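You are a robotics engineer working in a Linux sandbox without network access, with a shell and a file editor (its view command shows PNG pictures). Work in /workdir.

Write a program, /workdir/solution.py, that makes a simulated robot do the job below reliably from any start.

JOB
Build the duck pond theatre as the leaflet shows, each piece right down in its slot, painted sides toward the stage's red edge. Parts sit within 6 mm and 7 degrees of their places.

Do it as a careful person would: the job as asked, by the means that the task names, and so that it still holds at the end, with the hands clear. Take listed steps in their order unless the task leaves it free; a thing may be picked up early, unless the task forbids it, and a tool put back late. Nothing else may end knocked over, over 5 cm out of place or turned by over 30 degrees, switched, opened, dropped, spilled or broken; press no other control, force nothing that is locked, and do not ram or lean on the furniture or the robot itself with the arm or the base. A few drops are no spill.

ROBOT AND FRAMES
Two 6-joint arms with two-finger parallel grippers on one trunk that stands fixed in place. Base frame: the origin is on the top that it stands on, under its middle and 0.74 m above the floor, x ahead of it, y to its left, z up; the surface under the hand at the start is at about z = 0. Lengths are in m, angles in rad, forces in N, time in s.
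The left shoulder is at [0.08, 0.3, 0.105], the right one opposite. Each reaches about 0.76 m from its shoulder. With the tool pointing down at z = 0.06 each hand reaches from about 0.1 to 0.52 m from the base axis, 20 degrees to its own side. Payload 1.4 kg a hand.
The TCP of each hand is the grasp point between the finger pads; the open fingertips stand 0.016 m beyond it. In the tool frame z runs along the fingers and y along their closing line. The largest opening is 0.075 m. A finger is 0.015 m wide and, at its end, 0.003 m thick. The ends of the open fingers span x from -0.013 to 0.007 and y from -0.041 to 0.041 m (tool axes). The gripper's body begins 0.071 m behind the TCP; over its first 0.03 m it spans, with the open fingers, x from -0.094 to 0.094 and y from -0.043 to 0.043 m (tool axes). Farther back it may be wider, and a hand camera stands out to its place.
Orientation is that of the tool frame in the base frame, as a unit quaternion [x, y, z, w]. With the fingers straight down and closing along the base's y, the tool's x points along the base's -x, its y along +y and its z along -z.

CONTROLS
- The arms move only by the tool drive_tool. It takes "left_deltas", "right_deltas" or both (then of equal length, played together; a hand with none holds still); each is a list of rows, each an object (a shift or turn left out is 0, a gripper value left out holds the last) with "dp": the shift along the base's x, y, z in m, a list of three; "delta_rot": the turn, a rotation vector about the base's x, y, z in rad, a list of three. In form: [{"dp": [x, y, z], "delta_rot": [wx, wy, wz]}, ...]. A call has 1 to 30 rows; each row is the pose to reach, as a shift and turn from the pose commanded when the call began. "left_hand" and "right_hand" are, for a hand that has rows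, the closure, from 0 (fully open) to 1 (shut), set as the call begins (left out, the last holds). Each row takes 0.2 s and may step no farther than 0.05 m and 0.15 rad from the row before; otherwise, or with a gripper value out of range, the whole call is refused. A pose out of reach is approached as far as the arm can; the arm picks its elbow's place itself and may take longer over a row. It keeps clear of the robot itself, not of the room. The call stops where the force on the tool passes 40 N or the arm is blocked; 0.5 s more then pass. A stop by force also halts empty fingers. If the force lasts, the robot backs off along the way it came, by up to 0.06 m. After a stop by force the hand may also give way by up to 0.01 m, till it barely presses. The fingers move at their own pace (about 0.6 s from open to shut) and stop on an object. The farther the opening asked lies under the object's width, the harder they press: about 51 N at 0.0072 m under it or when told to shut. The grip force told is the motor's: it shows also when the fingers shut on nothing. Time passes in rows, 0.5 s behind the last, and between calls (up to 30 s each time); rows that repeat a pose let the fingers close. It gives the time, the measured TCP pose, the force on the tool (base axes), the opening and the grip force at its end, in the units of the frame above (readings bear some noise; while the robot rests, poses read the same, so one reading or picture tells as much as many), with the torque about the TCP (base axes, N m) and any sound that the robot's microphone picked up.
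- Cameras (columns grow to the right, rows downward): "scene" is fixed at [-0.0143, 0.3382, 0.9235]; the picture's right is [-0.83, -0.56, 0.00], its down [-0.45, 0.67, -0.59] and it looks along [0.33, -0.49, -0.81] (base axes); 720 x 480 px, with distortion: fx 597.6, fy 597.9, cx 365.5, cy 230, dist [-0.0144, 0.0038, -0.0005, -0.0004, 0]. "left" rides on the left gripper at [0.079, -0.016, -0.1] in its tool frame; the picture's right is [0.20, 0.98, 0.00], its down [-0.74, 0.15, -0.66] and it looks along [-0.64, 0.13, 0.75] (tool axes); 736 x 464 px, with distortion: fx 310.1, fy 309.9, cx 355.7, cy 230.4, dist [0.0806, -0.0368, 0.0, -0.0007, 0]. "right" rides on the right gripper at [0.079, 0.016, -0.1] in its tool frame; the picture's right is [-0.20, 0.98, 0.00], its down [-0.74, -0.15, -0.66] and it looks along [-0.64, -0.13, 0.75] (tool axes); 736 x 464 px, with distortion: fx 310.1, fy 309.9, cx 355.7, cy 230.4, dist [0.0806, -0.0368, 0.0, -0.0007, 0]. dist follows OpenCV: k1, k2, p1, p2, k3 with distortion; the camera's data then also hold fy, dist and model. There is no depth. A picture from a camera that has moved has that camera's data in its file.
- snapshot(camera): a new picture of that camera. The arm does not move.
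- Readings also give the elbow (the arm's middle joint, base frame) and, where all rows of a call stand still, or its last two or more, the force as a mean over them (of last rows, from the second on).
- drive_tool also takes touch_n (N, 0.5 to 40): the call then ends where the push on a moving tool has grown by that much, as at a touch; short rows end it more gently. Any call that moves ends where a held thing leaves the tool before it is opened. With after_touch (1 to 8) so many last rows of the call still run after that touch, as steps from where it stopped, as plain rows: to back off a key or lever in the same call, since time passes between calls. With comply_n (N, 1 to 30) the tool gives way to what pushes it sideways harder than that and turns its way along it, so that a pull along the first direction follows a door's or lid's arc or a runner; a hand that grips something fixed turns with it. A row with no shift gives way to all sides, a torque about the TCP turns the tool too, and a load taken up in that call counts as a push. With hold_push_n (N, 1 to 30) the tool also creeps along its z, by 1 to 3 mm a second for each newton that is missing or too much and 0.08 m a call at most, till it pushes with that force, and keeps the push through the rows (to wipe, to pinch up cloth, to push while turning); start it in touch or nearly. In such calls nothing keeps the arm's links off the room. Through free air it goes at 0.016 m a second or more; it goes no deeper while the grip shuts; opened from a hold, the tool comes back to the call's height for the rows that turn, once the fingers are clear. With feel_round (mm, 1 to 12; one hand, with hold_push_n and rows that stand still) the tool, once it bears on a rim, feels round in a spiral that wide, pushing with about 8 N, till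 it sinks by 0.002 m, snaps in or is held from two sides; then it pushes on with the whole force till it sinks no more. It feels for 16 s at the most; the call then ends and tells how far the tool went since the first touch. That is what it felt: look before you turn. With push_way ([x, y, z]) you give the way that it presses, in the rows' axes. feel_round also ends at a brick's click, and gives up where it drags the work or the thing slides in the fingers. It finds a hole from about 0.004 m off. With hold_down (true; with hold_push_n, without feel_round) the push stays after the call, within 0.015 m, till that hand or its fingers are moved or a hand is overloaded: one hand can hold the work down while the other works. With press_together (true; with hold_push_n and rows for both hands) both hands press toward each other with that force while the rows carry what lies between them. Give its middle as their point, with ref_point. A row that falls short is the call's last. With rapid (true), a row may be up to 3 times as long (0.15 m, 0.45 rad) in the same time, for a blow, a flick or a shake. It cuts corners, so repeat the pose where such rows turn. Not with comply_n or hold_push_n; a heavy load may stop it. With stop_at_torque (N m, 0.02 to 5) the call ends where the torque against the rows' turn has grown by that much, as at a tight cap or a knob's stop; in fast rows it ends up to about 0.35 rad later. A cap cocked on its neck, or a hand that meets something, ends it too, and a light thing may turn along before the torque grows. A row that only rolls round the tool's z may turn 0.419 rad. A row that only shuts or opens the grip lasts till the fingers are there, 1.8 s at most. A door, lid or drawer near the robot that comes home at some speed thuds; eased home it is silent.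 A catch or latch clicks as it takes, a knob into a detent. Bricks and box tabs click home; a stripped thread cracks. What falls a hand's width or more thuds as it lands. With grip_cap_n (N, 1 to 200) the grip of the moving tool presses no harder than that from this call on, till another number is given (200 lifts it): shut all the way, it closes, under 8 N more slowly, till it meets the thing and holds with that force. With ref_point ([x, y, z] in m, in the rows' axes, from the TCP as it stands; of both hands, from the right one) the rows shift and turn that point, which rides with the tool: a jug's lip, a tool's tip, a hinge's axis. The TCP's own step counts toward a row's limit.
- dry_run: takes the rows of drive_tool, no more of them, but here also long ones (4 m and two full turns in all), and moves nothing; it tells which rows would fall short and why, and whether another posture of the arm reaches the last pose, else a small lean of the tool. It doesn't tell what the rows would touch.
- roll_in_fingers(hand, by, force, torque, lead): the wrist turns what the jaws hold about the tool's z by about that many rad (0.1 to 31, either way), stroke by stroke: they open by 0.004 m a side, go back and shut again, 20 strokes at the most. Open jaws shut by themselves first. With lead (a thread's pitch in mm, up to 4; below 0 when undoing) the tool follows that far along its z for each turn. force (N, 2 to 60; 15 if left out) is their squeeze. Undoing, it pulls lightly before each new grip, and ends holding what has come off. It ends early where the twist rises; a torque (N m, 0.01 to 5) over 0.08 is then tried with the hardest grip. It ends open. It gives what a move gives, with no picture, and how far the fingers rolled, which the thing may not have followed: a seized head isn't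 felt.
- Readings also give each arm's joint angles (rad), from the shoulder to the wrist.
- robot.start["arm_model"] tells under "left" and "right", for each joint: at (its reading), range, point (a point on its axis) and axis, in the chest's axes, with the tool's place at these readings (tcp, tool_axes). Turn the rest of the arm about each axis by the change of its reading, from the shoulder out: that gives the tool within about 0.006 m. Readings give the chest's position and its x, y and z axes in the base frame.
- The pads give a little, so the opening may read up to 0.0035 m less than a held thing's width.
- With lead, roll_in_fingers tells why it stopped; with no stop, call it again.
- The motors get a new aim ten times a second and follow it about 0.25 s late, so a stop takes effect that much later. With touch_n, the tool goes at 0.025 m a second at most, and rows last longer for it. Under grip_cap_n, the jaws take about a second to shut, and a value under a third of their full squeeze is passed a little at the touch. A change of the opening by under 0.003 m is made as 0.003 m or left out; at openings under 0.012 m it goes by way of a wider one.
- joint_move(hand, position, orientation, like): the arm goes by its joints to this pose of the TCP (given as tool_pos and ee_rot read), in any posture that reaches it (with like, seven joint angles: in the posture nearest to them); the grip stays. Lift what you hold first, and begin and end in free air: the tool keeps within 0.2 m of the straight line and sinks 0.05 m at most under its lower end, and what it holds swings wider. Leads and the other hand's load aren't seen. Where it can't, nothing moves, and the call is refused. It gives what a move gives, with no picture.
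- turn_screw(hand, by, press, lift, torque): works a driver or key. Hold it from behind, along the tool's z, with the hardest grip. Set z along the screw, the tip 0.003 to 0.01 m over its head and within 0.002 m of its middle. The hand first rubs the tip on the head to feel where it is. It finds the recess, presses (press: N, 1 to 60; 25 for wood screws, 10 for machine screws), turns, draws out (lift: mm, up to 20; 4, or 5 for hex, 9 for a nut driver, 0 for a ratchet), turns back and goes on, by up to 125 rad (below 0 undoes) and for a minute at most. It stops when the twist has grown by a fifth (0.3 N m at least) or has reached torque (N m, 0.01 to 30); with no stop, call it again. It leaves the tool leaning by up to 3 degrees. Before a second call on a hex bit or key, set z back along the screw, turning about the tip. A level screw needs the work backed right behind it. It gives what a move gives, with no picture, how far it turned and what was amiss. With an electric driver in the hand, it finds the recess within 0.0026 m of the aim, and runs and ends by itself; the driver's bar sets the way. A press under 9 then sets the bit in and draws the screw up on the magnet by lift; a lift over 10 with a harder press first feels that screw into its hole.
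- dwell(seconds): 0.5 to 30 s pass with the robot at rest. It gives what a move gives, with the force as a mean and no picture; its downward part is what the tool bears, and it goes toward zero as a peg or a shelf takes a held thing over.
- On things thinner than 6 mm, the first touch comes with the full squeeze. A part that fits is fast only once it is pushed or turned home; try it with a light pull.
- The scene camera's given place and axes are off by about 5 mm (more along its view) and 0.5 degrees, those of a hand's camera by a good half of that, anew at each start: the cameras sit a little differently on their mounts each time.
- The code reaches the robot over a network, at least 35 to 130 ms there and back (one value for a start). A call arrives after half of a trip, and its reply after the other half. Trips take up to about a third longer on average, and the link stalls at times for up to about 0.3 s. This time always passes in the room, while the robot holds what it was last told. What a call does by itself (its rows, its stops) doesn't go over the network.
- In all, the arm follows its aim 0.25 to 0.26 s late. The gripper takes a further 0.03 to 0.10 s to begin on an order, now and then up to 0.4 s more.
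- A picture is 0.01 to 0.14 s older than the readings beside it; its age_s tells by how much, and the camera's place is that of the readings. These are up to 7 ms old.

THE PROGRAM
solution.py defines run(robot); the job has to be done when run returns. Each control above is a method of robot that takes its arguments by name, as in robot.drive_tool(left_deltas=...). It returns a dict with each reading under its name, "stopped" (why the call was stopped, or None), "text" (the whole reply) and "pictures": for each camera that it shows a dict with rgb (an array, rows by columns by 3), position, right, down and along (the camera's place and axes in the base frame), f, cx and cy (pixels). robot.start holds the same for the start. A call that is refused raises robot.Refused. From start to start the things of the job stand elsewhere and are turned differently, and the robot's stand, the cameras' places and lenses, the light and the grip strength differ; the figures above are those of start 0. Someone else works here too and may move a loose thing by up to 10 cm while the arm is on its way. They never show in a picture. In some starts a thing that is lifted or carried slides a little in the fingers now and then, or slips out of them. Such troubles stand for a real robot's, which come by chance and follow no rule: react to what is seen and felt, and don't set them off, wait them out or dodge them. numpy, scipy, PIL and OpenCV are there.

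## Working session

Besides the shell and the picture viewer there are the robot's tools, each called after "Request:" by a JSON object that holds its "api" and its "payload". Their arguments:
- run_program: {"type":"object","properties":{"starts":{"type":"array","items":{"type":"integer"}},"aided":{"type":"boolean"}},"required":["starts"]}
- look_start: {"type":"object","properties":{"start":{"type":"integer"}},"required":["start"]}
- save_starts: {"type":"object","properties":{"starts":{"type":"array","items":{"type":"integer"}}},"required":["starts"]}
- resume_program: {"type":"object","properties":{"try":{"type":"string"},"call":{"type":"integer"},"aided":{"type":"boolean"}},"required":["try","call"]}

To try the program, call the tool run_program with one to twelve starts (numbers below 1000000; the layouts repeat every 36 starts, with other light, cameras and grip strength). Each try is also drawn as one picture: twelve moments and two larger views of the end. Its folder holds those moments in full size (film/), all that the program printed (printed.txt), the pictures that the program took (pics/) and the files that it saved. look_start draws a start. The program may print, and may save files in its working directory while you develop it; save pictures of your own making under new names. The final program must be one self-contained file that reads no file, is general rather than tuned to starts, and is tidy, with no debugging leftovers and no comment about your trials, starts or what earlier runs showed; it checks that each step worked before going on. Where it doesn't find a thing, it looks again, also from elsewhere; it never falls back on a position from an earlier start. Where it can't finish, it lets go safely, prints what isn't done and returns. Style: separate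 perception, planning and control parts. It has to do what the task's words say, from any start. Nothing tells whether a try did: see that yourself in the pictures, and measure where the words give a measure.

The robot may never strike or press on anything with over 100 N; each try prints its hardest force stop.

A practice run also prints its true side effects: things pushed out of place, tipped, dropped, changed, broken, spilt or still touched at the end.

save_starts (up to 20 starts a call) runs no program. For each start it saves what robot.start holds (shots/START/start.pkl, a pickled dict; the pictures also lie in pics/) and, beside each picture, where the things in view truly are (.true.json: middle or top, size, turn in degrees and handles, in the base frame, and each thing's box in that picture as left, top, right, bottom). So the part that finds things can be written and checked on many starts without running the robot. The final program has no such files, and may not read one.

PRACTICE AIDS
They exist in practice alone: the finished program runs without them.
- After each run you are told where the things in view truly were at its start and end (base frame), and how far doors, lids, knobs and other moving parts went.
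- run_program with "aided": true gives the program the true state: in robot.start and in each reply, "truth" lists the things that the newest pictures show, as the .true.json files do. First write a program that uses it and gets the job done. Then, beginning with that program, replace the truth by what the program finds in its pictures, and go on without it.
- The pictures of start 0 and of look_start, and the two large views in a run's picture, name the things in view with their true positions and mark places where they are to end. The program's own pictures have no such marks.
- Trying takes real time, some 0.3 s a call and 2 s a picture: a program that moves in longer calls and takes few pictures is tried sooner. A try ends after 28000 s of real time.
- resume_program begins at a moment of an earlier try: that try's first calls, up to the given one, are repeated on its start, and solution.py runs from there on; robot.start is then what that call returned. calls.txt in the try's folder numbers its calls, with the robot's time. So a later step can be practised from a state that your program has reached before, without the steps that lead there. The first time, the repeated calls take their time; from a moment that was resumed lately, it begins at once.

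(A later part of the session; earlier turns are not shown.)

```bash
cd /workdir; cat src/p8_control.py src/p9_job.py solution.py dev/rig.py dev/lib.py dev/fake.py dev/show.py
```

```text
# ======================================================================================
# Control
# ======================================================================================


class Halted(Exception):
    """A move ended before its last row."""


def read_joints(reply, hand):
    tool = pose(reply[hand + "_tool_pos"], Rotation.from_quat(reply[hand + "_ee_rot"]).as_matrix())
    told, solved = np.delete(reply[hand + "_joint angles"], 2), CHAINS[hand].solve(tool)
    return solved if np.abs(solved - told).max() < 0.02 else told


class Arm:
    """Drives one arm. Its joints stick till the command is a certain lead ahead, so fine moves add that lead."""
    LEAD = np.array([0.005, 0.012, 0.015, 0.011, 0.012, 0.009])
    STILL = np.array([0.0003, 0.0003, 0.0004, 0.0006, 0.0006, 0.001])

    def __init__(self, robot, hand, world):
        self.robot, self.hand, self.world, self.belief, self.chain = robot, hand, world, world.belief, CHAINS[hand]
        self.command, self.reply = None, robot.start
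        self.leads = {1: self.LEAD.copy(), -1: self.LEAD.copy()}
        self.belief.read(hand, read_joints(robot.start, hand), robot.start[hand + "_finger_gap"])

    @property
    def reading(self):
        return self.belief.readings[self.hand]

    @property
    def gap(self):
        return self.belief.gaps[self.hand]

    @property
    def force(self):
        return np.array(self.reply[self.hand + "_force"])

    def _note(self, reply):
        self.reply = reply
        for hand in HANDS:
            self.belief.read(hand, read_joints(reply, hand), reply[hand + "_finger_gap"])

    def anchor(self):
        """Makes the present pose the commanded one, which the robot does not tell."""
        q = np.clip(self.reading, self.chain.LOW + 0.01, self.chain.HIGH - 0.01)
        tool = self.chain.tool(q)
        self._note(self.robot.joint_move(hand=self.hand, position=tool[:3, 3].tolist(), like=np.insert(q, 2, 0).tolist(),
                                         orientation=Rotation.from_matrix(tool[:3, :3]).as_quat().tolist()))
        self.command = q

    def send(self, commands, gap=None, **options):
        """Plays commanded joint angles, one set a row."""
        if gap is not None:
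            options[self.hand + "_hand"] = float(np.clip(1 - gap / WIDEST_GAP, 0, 1))
        commands = np.clip(commands, self.chain.LOW + 0.004, self.chain.HIGH - 0.004)
        for first in range(0, len(commands), 30):
            part, origin = commands[first:first + 30], self.chain.tool(self.command)
            steps = [difference(tool, origin) for tool in self.chain.tool(part)]
            rows = [{"dp": step[:3].tolist(), "delta_rot": step[3:].tolist()} for step in steps]
            self._note(self.robot.drive_tool(**{self.hand + "_deltas": rows}, **options))
            self.command = part[-1]
            if self.reply["stopped"] or "out of reach" in self.reply["text"]:
                self.anchor()
                raise Halted(self.reply["stopped"] or "out of reach")

    def grip(self, gap, rows=3):
        self.send([self.command] * rows, gap)

    def travel(self, space, path):
        """Follows a path of true joint angles, slowly where there is little room."""
        rows = []
        for a, b in zip(path, path[1:]):
            q = np.linspace(a, b, 60)
            tools = self.chain.tool(q)
            shift = np.linalg.norm(np.diff(tools[:, :3, 3], axis=0), axis=1)
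            swing = np.linalg.norm(np.diff(tools[:, :3, :3], axis=0), axis=(1, 2)) / np.sqrt(2)
            steps = np.maximum(shift, 0.26 * swing)
            pace = np.clip(0.9 * minimum_filter1d(space.clearance(q), 9)[1:], 0.007, 0.032)
            times = np.r_[0, np.cumsum(steps / pace)]
            marks = np.interp(np.linspace(0, times[-1], int(times[-1]) + 2)[1:], times, np.linspace(0, 1, 60))
            rows += [a + (b - a) * mark for mark in np.r_[marks, 1, 1]]
        rows = np.array(rows)
        self.send(rows - self.belief.joint_errors(self.hand, rows, np.zeros(6)))

    def glide(self, tool, pace=0.006, rest=3, **options):
        """Moves the tool in a straight line to a pose in the board's frame."""
        start, lag = self.belief.tool(self.hand), self.command - self.reading
        step = difference(tool, start)
        count = int(max(np.linalg.norm(step[:3]), 0.2 * np.linalg.norm(step[3:])) / pace) + 1
        line = np.array([nudged(start, step * part) for part in np.linspace(0, 1, count + 1)])
        path = self.chain.solve(inverse(self.belief.stand(self.hand)) @ line)
        if np.isnan(path).any():
            raise Halted("out of reach")
        before, ways, moving, rows = self.reading, self.belief.ways[self.hand].copy(), np.zeros(6, bool), []
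        for last, q in zip(path, path[1:]):
            moving |= np.abs(q - path[0]) > self.STILL
            going = moving & (np.abs(q - last) > 0.2 * self.STILL)
            ways = np.where(going, np.sign(q - last), ways)
            lead = np.where(ways > 0, self.leads[1], -self.leads[-1])
            pressing = (lag / lead > 0.75) & (lag / lead < 1.8)
            lag = np.where(going & ~pressing, lead, lag)
            aim = q - self.belief.joint_errors(self.hand, q - (path[0] - before), ways)
            rows.append(np.where(moving, aim, before) + lag)
        if count > 1:
            rows.insert(0, rows[0] - 0.8 * (path[1] - path[0]))
        self.send(rows + rows[-1:] * rest, **options)
        return self.reading - before

    def settle(self, aim, tolerance, tries=5, pace=0.008):
        """Glides till the tool is where the function says, to within the tolerance; returns what is left."""
        for _ in range(tries):
            miss = difference(aim(), self.belief.tool(self.hand))
            if max(np.linalg.norm(miss[:3]), 0.05 * np.linalg.norm(miss[3:])) < tolerance:
                break
            moved, lag = self.glide(aim(), pace), self.command - self.reading
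            for way in (1, -1):
                sound = (way * moved > 0.002) & (way * lag > 0.002) & (way * lag < 2.2 * self.LEAD)
                self.leads[way][sound] += 0.6 * (way * lag - self.leads[way])[sound]
        return difference(aim(), self.belief.tool(self.hand))
# ======================================================================================
# The job
# ======================================================================================


class Trouble(Exception):
    """A step did not work."""


class Builder:
    PARKED = np.array([-0.75, -0.35, 1.45, 1.1, 1.57, 0.0])

    def __init__(self, robot):
        self.world = World()
        self.belief, self.eyes = self.world.belief, Eyes(robot, self.world)
        self.arms = {hand: Arm(robot, hand, self.world) for hand in HANDS}
        self.rng = np.random.default_rng(1)

    def space(self, hand, **options):
        held = self.world.held_by(hand)
        return Space(self.world, hand, self.arms[hand].gap, held, held and self.belief[held.name], **options)

    def go(self, hand, q):
        space = self.space(hand)
        if q is None or np.isnan(q).any():
            raise Trouble("the %s arm does not reach" % hand)
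        path = Router(space, self.belief.joints(hand), q, self.rng).route()
        if path is None:
            raise Trouble("no free path for the %s arm" % hand)
        self.arms[hand].travel(space, path)

    def park(self, hand):
        if np.abs(self.belief.joints(hand) - self.PARKED).max() > 0.15:
            self.go(hand, self.PARKED)

    def watch(self, hand, points, facing, pieces=(), **options):
        """Moves a hand to where it sees the points, and looks."""
        self.go(hand, choose_view(self.world, self.space(hand), hand, points, facing, self.rng, **options))
        self.arms[hand].grip(None, 4)
        return self.eyes.look(hand, *pieces)

    def prepare(self):
        if not self.eyes.find_board():
            raise Trouble("the stage is not in sight")
        for hand, arm in self.arms.items():
            arm.anchor()
            self.eyes.calibrate_mount(hand)
            arm.glide(shifted(self.belief.tool(hand), 0.03 * UP), 0.02, 0)
            self.park(hand)
        for hand, arm in self.arms.items():
            side = -CHAINS[hand].side
            for (x, y), (u, v), distance in (((0.03, 0.12), (-0.3, 0.2), 0.33), ((0, 0), (0, 1), 0.25), ((0.03, 0.2), (-0.8, -0.3), 0.25)):
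                spots = np.array(list(itertools.product((-0.08, 0, 0.08), (-0.1, 0, 0.1), [0.03]))) + (x, side * y, 0)
                self.watch(hand, spots, (u, side * v, 1), distance=distance, room=0.039)
                if arm.gap > 0.05:
                    arm.grip(0.014, 5)
                    self.eyes.calibrate_mount(hand)
            self.park(hand)

    def take(self, piece, grasp):
        hand, arm = grasp.hand, self.arms[grasp.hand]
        if abs(arm.gap - grasp.gap) > 0.002:
            arm.grip(grasp.gap)
        space = self.space(hand)
        out, _ = space.way_out(piece.pose @ grasp.tool)
        self.go(hand, space.solve(shifted(piece.pose @ grasp.tool, out)))
        arm.settle(lambda: shifted(piece.pose @ grasp.tool, out), 0.003, 1)
        self.eyes.look(hand, piece)
        SAY("before", arm.settle(lambda: shifted(piece.pose @ grasp.tool, 0.85 * out), 0.001, 2))
        SAY("at", arm.settle(lambda: piece.pose @ grasp.tool, 0.0007, 2))
        self.eyes.look(hand, piece)
        SAY("at", arm.settle(lambda: piece.pose @ grasp.tool, 0.0005, 3))
        tool = self.belief.tool(hand)
        arm.grip(0, 6)
        SAY("shut", difference(self.belief.tool(hand), tool), arm.gap, arm.force)
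        self.belief.loosen(piece.name, World.IN_SLOT)
        self.belief.loosen("board", spread(0.0003, 0.0003, 0, 0, 0, 0.001))
        self.eyes.look(hand, piece)
        self.belief.hand_over(piece.name, hand)
        tool = self.belief.tool(hand)
        SAY("up", arm.settle(lambda: shifted(tool, (piece.depth + Grasp.CLEAR) * UP), 0.002, 2, 0.003), arm.gap, arm.force)
        self.belief.lay_flat(piece.name)
        self.belief.loosen("board", spread(0.0003, 0.0003, 0, 0, 0, 0.001))
        self.eyes.look(hand, piece)
        SAY("grip", difference(self.belief[piece.name], inverse(grasp.tool)))

    def bring(self, piece, hand):
        arm = self.arms[hand]

        def above(height):
            return lambda: shifted(piece.goal, height * UP) @ inverse(self.belief[piece.name])

        space = self.space(hand)
        q = space.line(above(piece.depth + 0.004)(), 0.05 * UP)
        clearances = space.clearance(q)
        clearances = np.where(np.minimum.accumulate(clearances) > 0, np.minimum(clearances, 0.025), -1)
        self.go(hand, q[np.argmax(clearances - 1e-4 * np.arange(len(q)))])
        arm.grip(None, 3)
        self.belief.let_slip(piece.name, spread(0.006, 0, 0.006, 0, 0.06, 0))
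        self.world.update()
        self.watch(other(hand), carry(piece.pose, piece.shape.points[piece.shape.rank < 40 / len(piece.shape.rank)]), (-1, 0, 0.3), [piece])
        self.eyes.look(hand, piece)
        SAY("hover", arm.settle(above(piece.depth + 0.005), 0.0007, 3, 0.005))
        self.eyes.look(hand, piece)
        return above

    def sink(self, piece, hand, above):
        arm = self.arms[hand]
        SAY("low", arm.settle(above(piece.depth + 0.0015), 0.0003, 4))
        self.eyes.look(hand, piece)
        SAY("low", arm.settle(above(piece.depth + 0.001), 0.00025, 3), arm.force)
        for height in (piece.depth - 0.002, piece.depth - 0.006, 0.003, -0.001):
            arm.glide(above(height)(), 0.002)
            SAY("in", difference(self.belief.where(piece.name), piece.goal), arm.force, (arm.command - arm.reading) * 1000)
        self.belief.let_slip(piece.name, spread(0.001, 0.0003, 0.001, 0.01, 0.02, 0.01))
        self.eyes.look(hand, piece)
        SAY("seen", difference(piece.pose, piece.goal))

    def let_go(self, piece, hand, gap):
        arm = self.arms[hand]
        self.belief.hand_over(piece.name, None)
        arm.grip(gap, 4)
        self.belief.loosen(piece.name, spread(0.001, 0.001, 0.003, 0.02, 0.02, 0.01))
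        self.belief.loosen("board", spread(0.0003, 0.0003, 0, 0, 0, 0.001))
        self.eyes.look(hand, piece)
        SAY("free", difference(piece.pose, piece.goal))
        tool = self.belief.tool(hand)
        out, least = self.space(hand).way_out(tool)
        arm.glide(shifted(tool, 0.04 * UP if out is None else out), 0.006)
        self.eyes.look(hand, piece)
        SAY("left", difference(piece.pose, piece.goal))
import sys; sys.path.insert(0,'/workdir/dev')
from rig import *
def job(b,spy):
    b.prepare()
    for name in ('sky','apple tree','mother duck','second duckling','right reed','left pillar'):
        p=b.world.pieces[name]; g=choose_grasp(b.world,p); print(name,g.hand,g.tool[:3,2:].T)
        b.park(other(g.hand)); b.take(p,g); above=b.bring(p,g.hand)
        b.eyes.look(other(g.hand),p)
        b.sink(p,g.hand,above); b.eyes.look(other(g.hand),p); b.let_go(p,g.hand,g.gap); b.eyes.look(other(g.hand),p)
run=rigged(job)
"""dev harness: logs calls, draws fits"""
import lib
from lib import *
import traceback
class Spy:
    def __init__(s,robot): s.r=robot; s.start=robot.start; s.n=0; s.log=[]; s.last=robot.start; s.b=None; s.t=0; s.pic=None
    def __getattr__(s,name):
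        def call(**kw):
            t=time.time(); r=getattr(s.r,name)(**kw); s.n+=1; s.t+=time.time()-t
            if name!='snapshot':
                s.last=r
                if r.get('stopped') or 'out of reach' in r['text']: print('!!',s.n,name,r.get('stopped'),[l for l in r['text'].split('\n') if ':' not in l[:24]])
            else: s.pic=r
            s.log.append((name,kw,{k:v for k,v in r.items() if k not in('pictures',)})); return r
        return call
S=dict(spy=None,views=[],quiet=False)
def SAY(tag,*a):
    print('  [%d] %s'%(S['spy'].n,tag),*[np.array2string(x*1000,precision=1) if isinstance(x,np.ndarray) and x.shape==(6,) and i==0 else np.array2string(x,precision=1) if isinstance(x,np.ndarray) else x for i,x in enumerate(a)],flush=True)
def REPORT(fit,attempt):
    spy=S['spy']; v=fit.views[0]; b=spy.b; n=spy.n
    sup=[fit.support(t) for t in fit.targets]; d=(fit.root@fit.state).reshape(-1,6)*1000
    txt='%d %s %s'%(n,v.camera,' '.join('%d/%.2f'%x for x in sup))
    if not S['quiet'] or attempt: print('    look',txt,'try',attempt,' '.join(np.array2string(x,precision=1) for x in d),flush=True)
    os.makedirs('fits',exist_ok=True); cv2.imwrite('fits/%04d.jpg'%n,draw(v,fit.sets,2,flip=v.camera!='scene',text=txt,hid=True)[...,::-1],[1,88])
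    be=b.belief
    S['views'].append(dict(n=n,camera=v.camera,pose=v.pose.copy(),cov=fit.covariance(),sup=sup,readings=dict(be.readings),gaps=dict(be.gaps),ways={k:x.copy() for k,x in be.ways.items()},
        commands={h:a.command for h,a in b.arms.items()},pieces={k:p.pose.copy() for k,p in b.world.pieces.items()},carriers=dict(be.carriers),targets=[getattr(t,'name',None) for t in fit.targets],
        tools={h:be.tool(h) for h in HANDS} if 'board' in be.blocks else None,
        pic={**spy.pic['pictures'][v.camera],'rgb':cv2.imencode('.png',spy.pic['pictures'][v.camera]['rgb'])[1]}))
lib.SAY=SAY; lib.REPORT=REPORT
def rigged(job):
    def run(robot):
        spy=S['spy']=Spy(robot); t=time.time()
        try:
            spy.b=b=Builder(spy); job(b,spy)
        except Exception: traceback.print_exc(file=sys.stdout)
        finally:
            print('calls',spy.n,'real %.0f'%(time.time()-t),'in calls %.0f'%spy.t,'cpu %.0f'%time.process_time())
            pickle.dump(dict(log=spy.log,views=S['views']),open('log.pkl','wb'))
    return run
def load(run):
    d=pickle.load(open(glob.glob('/workdir/runs/%03d_*/log.pkl'%run)[0],'rb'))
    for v in d['views']: v['pic']['rgb']=cv2.imdecode(v['pic']['rgb'],1)
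    return d
import glob,pickle,json,os,sys,time
_src="".join(open(f).read()+"\n\n" for f in sorted(glob.glob("/workdir/src/p*.py")))
open('/workdir/dev/_all.py','w').write(_src)
exec(compile(_src,'/workdir/dev/_all.py','exec'))
np.set_printoptions(precision=4,suppress=True,linewidth=180)
def save(n,im): cv2.imwrite('/workdir/pics/'+n+'.png',np.ascontiguousarray(np.clip(im,0,255).astype(np.uint8)[...,::-1]))
def start(n): return pickle.load(open(f'/workdir/shots/{n}/start.pkl','rb'))
def truth(n): return json.load(open(f'/workdir/shots/{n}/pics/000_scene.true.json'))['things']
def stage_xy(n):
    t=[x for x in truth(n) if x['name']=='sky flat'][0]['centre']
    return np.array([t[0]-0.182,t[1]-0.267])
def draw(view,sets,sc=1,flip=True,text='',hid=True):
    im=view.image.copy()
    if hid: m=view.cover<9; im[m]=im[m]*0.75+[0,0,40]
    im=cv2.resize(im,None,fx=sc,fy=sc,interpolation=cv2.INTER_CUBIC); im=np.clip(im,0,255).astype(np.uint8)
    for e in sets:
        if e.view is not view: continue
        px=view.project(e.points()); m=e.misses if e.misses is not None else np.zeros(len(e))
        for p,k in zip(px,m):
            cv2.circle(im,tuple(np.round(((p+.5)*sc-.5)*16).astype(int)),14,(0,0,255) if k<1 else (255,0,0),-1,cv2.LINE_AA,4)
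    if flip: im=np.ascontiguousarray(im[::-1,::-1])
    cv2.putText(im,text,(5,18),0,0.55,(255,0,255),2)
    return im
def grid(ims,cols):
    ims=[cv2.resize(i,ims[0].shape[1::-1]) for i in ims]
    while len(ims)%cols: ims.append(ims[0]*0)
    return np.vstack([np.hstack(ims[i:i+cols]) for i in range(0,len(ims),cols)])
def ortho(view,o,u,v,w,h,scene=None):
    j,i=np.meshgrid(np.arange(w),np.arange(h))
    P=(np.array(o)+j[...,None]*np.array(u)+i[...,None]*np.array(v)).reshape(-1,3)
    m=view.project(P).reshape(h,w,2).astype(np.float32); ok=view.shows(P,1).reshape(h,w)
    return cv2.remap(view.image,m[...,0],m[...,1],cv2.INTER_CUBIC),ok
FITS=[]
def REPORT(fit,attempt): FITS.append(fit)
class Still:
    def __init__(s,st): s.start=st
    def snapshot(s,camera): return s.start
def reads(belief,r):
    for h in HANDS: belief.read(h,CHAINS[h].solve(pose(r[h+'_tool_pos'],Rotation.from_quat(r[h+'_ee_rot']).as_matrix())),r[h+'_finger_gap'])
"""kinematic stand-in used only to shake out code errors"""
import rig; from rig import *
class Fake:
    def __init__(s,n):
        s.start=start(n); s.r=dict(s.start); s.c={h:pose(s.r[h+'_tool_pos'],Rotation.from_quat(s.r[h+'_ee_rot']).as_matrix()) for h in HANDS}; s.w=None; s.rows=0
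    def _r(s):
        for h in HANDS:
            s.r[h+'_tool_pos']=s.c[h][:3,3]; s.r[h+'_ee_rot']=Rotation.from_matrix(s.c[h][:3,:3]).as_quat(); s.r[h+'_joint angles']=np.insert(CHAINS[h].solve(s.c[h]),2,0)
        return dict(s.r)
    def joint_move(s,hand,position,orientation,like): s.c[hand]=pose(position,Rotation.from_quat(orientation).as_matrix()); return s._r()
    def drive_tool(s,**kw):
        for h in HANDS:
            if h+'_deltas' in kw:
                R=np.array([[0]*6]+[r['dp']+r['delta_rot'] for r in kw[h+'_deltas']]); s.rows+=len(R)-1
                for a,b in zip(R,R[1:]): assert np.linalg.norm((a-b)[:3])<.05 and np.linalg.norm(turn_vector(turn(a[3:])@turn(b[3:]).T))<.15,(a,b)
                s.c[h]=nudged(s.c[h],R[-1])
            if h+'_hand' in kw: s.r[h+'_finger_gap']=max(.075*(1-kw[h+'_hand']),.003)
        return s._r()
    def snapshot(s,camera): return s.start
if __name__=='__main__':
    lib.Eyes.look=lambda s,*a: s.world.update() or True; lib.Eyes.calibrate_mount=lambda s,h: True
    os.chdir('/tmp'); sys.path.insert(0,'/workdir'); import solution; f=Fake(int(sys.argv[1])); solution.run(f); print('rows',f.rows)
import sys,glob,cv2,numpy as np
run=int(sys.argv[1]); d=glob.glob('/workdir/runs/%03d_*'%run)[0]; cols=int(sys.argv[2]); ims=[]
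for n in sys.argv[3:]: ims.append(cv2.resize(cv2.imread(d+'/fits/%04d.jpg'%int(n)),(1472,928)))
while len(ims)%cols: ims.append(ims[0]*0)
im=np.vstack([np.hstack(ims[i:i+cols]) for i in range(0,len(ims),cols)]); f=min(1,1700/im.shape[1])
cv2.imwrite('/workdir/pics/a.png',cv2.resize(im,None,fx=f,fy=f,interpolation=cv2.INTER_AREA))
```

Request:
{"api": "run_program", "payload": {"starts": [0]}}

```text
start 0: the program ran to its end; ended at 533 s after 314 calls; force stops 0; side effects: none; picture: runs/010_start0/film.png
truly, at the start (base frame, m): sky flat middle [0.459, 0.107, 0.088], turned -90.0 degrees; hill flat middle [0.459, -0.427, 0.056], turned -90.0 degrees; apple tree middle [0.389, 0.162, 0.073], turned -90.0 degrees; cherry tree middle [0.389, 0.052, 0.073], turned -90.0 degrees; long wave strip middle [0.389, -0.427, 0.032], turned -90.0 degrees; mother duck middle [0.319, 0.161, 0.046], turned -90.0 degrees; duckling middle [0.319, 0.046, 0.034], turned -90.0 degrees; duckling middle [0.319, -0.364, 0.034], turned -90.0 degrees; short wave strip middle [0.254, 0.107, 0.026], turned -90.0 degrees; reed clump middle [0.319, -0.435, 0.046], turned -90.0 degrees; reed clump middle [0.319, -0.5, 0.046], turned -90.0 degrees; card sun middle [0.196, 0.107, 0.059], turned -90.0 degrees; curtain pillar middle [0.254, -0.382, 0.087], turned -90.0 degrees; curtain pillar middle [0.254, -0.472, 0.087], turned -90.0 degrees; star arch middle [0.439, -0.16, 0.029], turned -90.0 degrees
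truly, at the end (base frame, m): sky flat middle [0.444, -0.118, 0.093], turned -90.0 degrees; hill flat middle [0.459, -0.427, 0.056], turned -90.0 degrees; apple tree middle [0.365, -0.004, 0.031], turned -103.0 degrees; cherry tree middle [0.389, 0.053, 0.073], turned -90.0 degrees; long wave strip middle [0.389, -0.427, 0.032], turned -90.0 degrees; mother duck middle [0.332, -0.075, 0.051], turned -90.0 degrees; duckling middle [0.319, 0.046, 0.034], turned -91.0 degrees; duckling middle [0.254, -0.217, 0.024], turned -86.0 degrees; short wave strip middle [0.254, 0.107, 0.026], turned -90.0 degrees; reed clump middle [0.246, -0.232, 0.027], turned -88.0 degrees; reed clump middle [0.319, -0.5, 0.046], turned -90.0 degrees; card sun middle [0.196, 0.107, 0.059], turned -90.0 degrees; curtain pillar middle [0.194, -0.05, 0.085], turned -90.0 degrees; curtain pillar middle [0.254, -0.472, 0.087], turned -90.0 degrees; star arch middle [0.467, -0.156, 0.029], turned -90.0 degrees; theatre stage middle [0.361, -0.118, 0.019], turned -90.0 degrees
.082 ]]
    look 274 right 823/0.59 271/0.82 try 2 [ 0.8  0.9 -0.3  3.2 -3.8  3.2] [ 0.1 -0.2  0.2  1.7 -1.6 -0.2]
  [276] before [-0.2  0.9  0.1  2.7  1.4  1.6]
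  [278] at [-0.2 -0.8 -0.1  1.5 -2.7 -6.2]
    look 279 right 776/0.77 300/0.70 try 0 [-0.7 -0.3  0.1 -1.6  0.8 -1.8] [-0.  -0.   0.1  0.4  0.7 -0.5]
  [280] at [-0.1 -0.1  0.1  0.1 -0.5 -4.4]
  [281] shut [ 0.2 -0.   0.2  0.   0.  -0.2] 0.0091 [-1.3 -0.1 -0.6]
    look 282 right 813/0.75 227/0.76 try 0 [-0.   0.3 -0.3 -0.1  2.6  1.6] [ 0.2 -0.1  0.3  0.7 -3.7 -0.5]
  [284] up [ 0.1  0.1 -0.4 -4.1 -7.3  2.9] 0.0091 [-2.  -0.2 -1.5]
    look 285 right 826/0.74 233/0.74 try 0 [ 0.5 -0.1 -0.1  0.8 -2.4  0.4] [ 1.4  0.   0.2  1.6 -8.9 -3.9]
  [285] grip [ 0.5 -0.5 -0.6  6.6 -1.4  3.6]
    look 291 left 842/0.46 196/0.71 try 2 [-0.1  1.1 -0.2 -1.1 -0.3 -4.5] [0.1 0.3 1.8 0.3 0.8 4.3]
    look 292 right 722/0.48 226/0.58 try 2 [-0.8 -0.3  1.   7.6 -3.8 -1.9] [-0.2  0.2  0.1  1.4 -2.  -1. ]
  [293] hover [-0.1 -0.2 -0.6 -6.5  3.9 -0.4]
    look 294 right 762/0.46 227/0.57 try 2 [-0.5 -0.2  0.2  0.6 -0.7 -0.6] [-0.4  0.2  0.2  2.9  0.1 -0.5]
    look 295 left 824/0.48 174/0.66 try 2 [ 0.1  0.3 -0.1 -0.2  0.5 -0.4] [-0.1 -0.3 -0.2 -2.5  0.1  1. ]
  [299] low [ 0.4 -0.1 -1.5 -6.5  3.6  1.3]
    look 300 right 760/0.45 230/0.57 try 2 [ 0.  -0.   0.2  0.8 -2.3 -0. ] [ 0.3  0.2  0.2  1.6 -1.1 -0.4]
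  [303] low [ 0.2  0.1 -1.6 -6.4  3.6  2. ] [ 0.5 -0.4  0.2]
  [304] in [ 0.6  0.9 11.2  7.8 -4.9 -2.1] [0.2 1.  0. ] [-4.4 12.8  3.5  0.7 -5.8 -8.8]
  [305] in [ 0.6  0.7  8.8  7.6 -2.   2.3] [0.1 0.7 1.1] [-2.6 12.3  9.2 -6.9 -4.3 -4.9]
  [306] in [ 0.4 -0.4  4.4  3.4 -3.6 -0.8] [ 0.7 -1.   1.2] [ 3.9 12.5  7.8 -7.6  6.5  6.5]
  [307] in [ 0.6  1.5  0.9  9.  -3.5 -0.8] [0.2 0.8 1.2] [ 4.2 12.   9.6 -6.  -4.3  6. ]
    look 308 right 773/0.44 230/0.57 try 2 [ 0.1 -0.2  0.2  0.  -3.4 -1. ] [ 0.7  0.9  0.6 12.4 -2.2 -2.7]
  [308] seen [ 1.3  2.4  1.5 21.4 -5.7 -3.5]
    look 309 left 810/0.48 151/0.56 try 2 [ 0.3  0.1  0.1 -0.4 -0.2  3.5] [ 0.2 -0.3  0.6 -1.5 -0.4  5.3]
    look 311 right 737/0.41 300/0.47 try 2 [ 0.1 -0.2  0.1  0.3 -2.4 -1. ] [ 0.2  0.3  0.1 -2.8  1.9 -5. ]
  [311] free [ 0.9  1.2 -2.2  3.2 -2.  -1.6]
    look 313 right 748/0.59 186/0.71 try 2 [ 0.2 -0.6  0.9  1.1 -3.5  0.4] [  0.3  -0.2  -7.9 -11.    2.8  -2.5]
  [313] left [ 1.   0.9 -6.4 -3.4 -1.1  1.9]
    look 314 left 815/0.50 187/0.72 try 2 [ 0.1  0.3 -0.1  0.   0.3  0. ] [-0.1  0.2 -0.2 -0.   0.6  0.7]
calls 314 real 587 in calls 541 cpu 49
```

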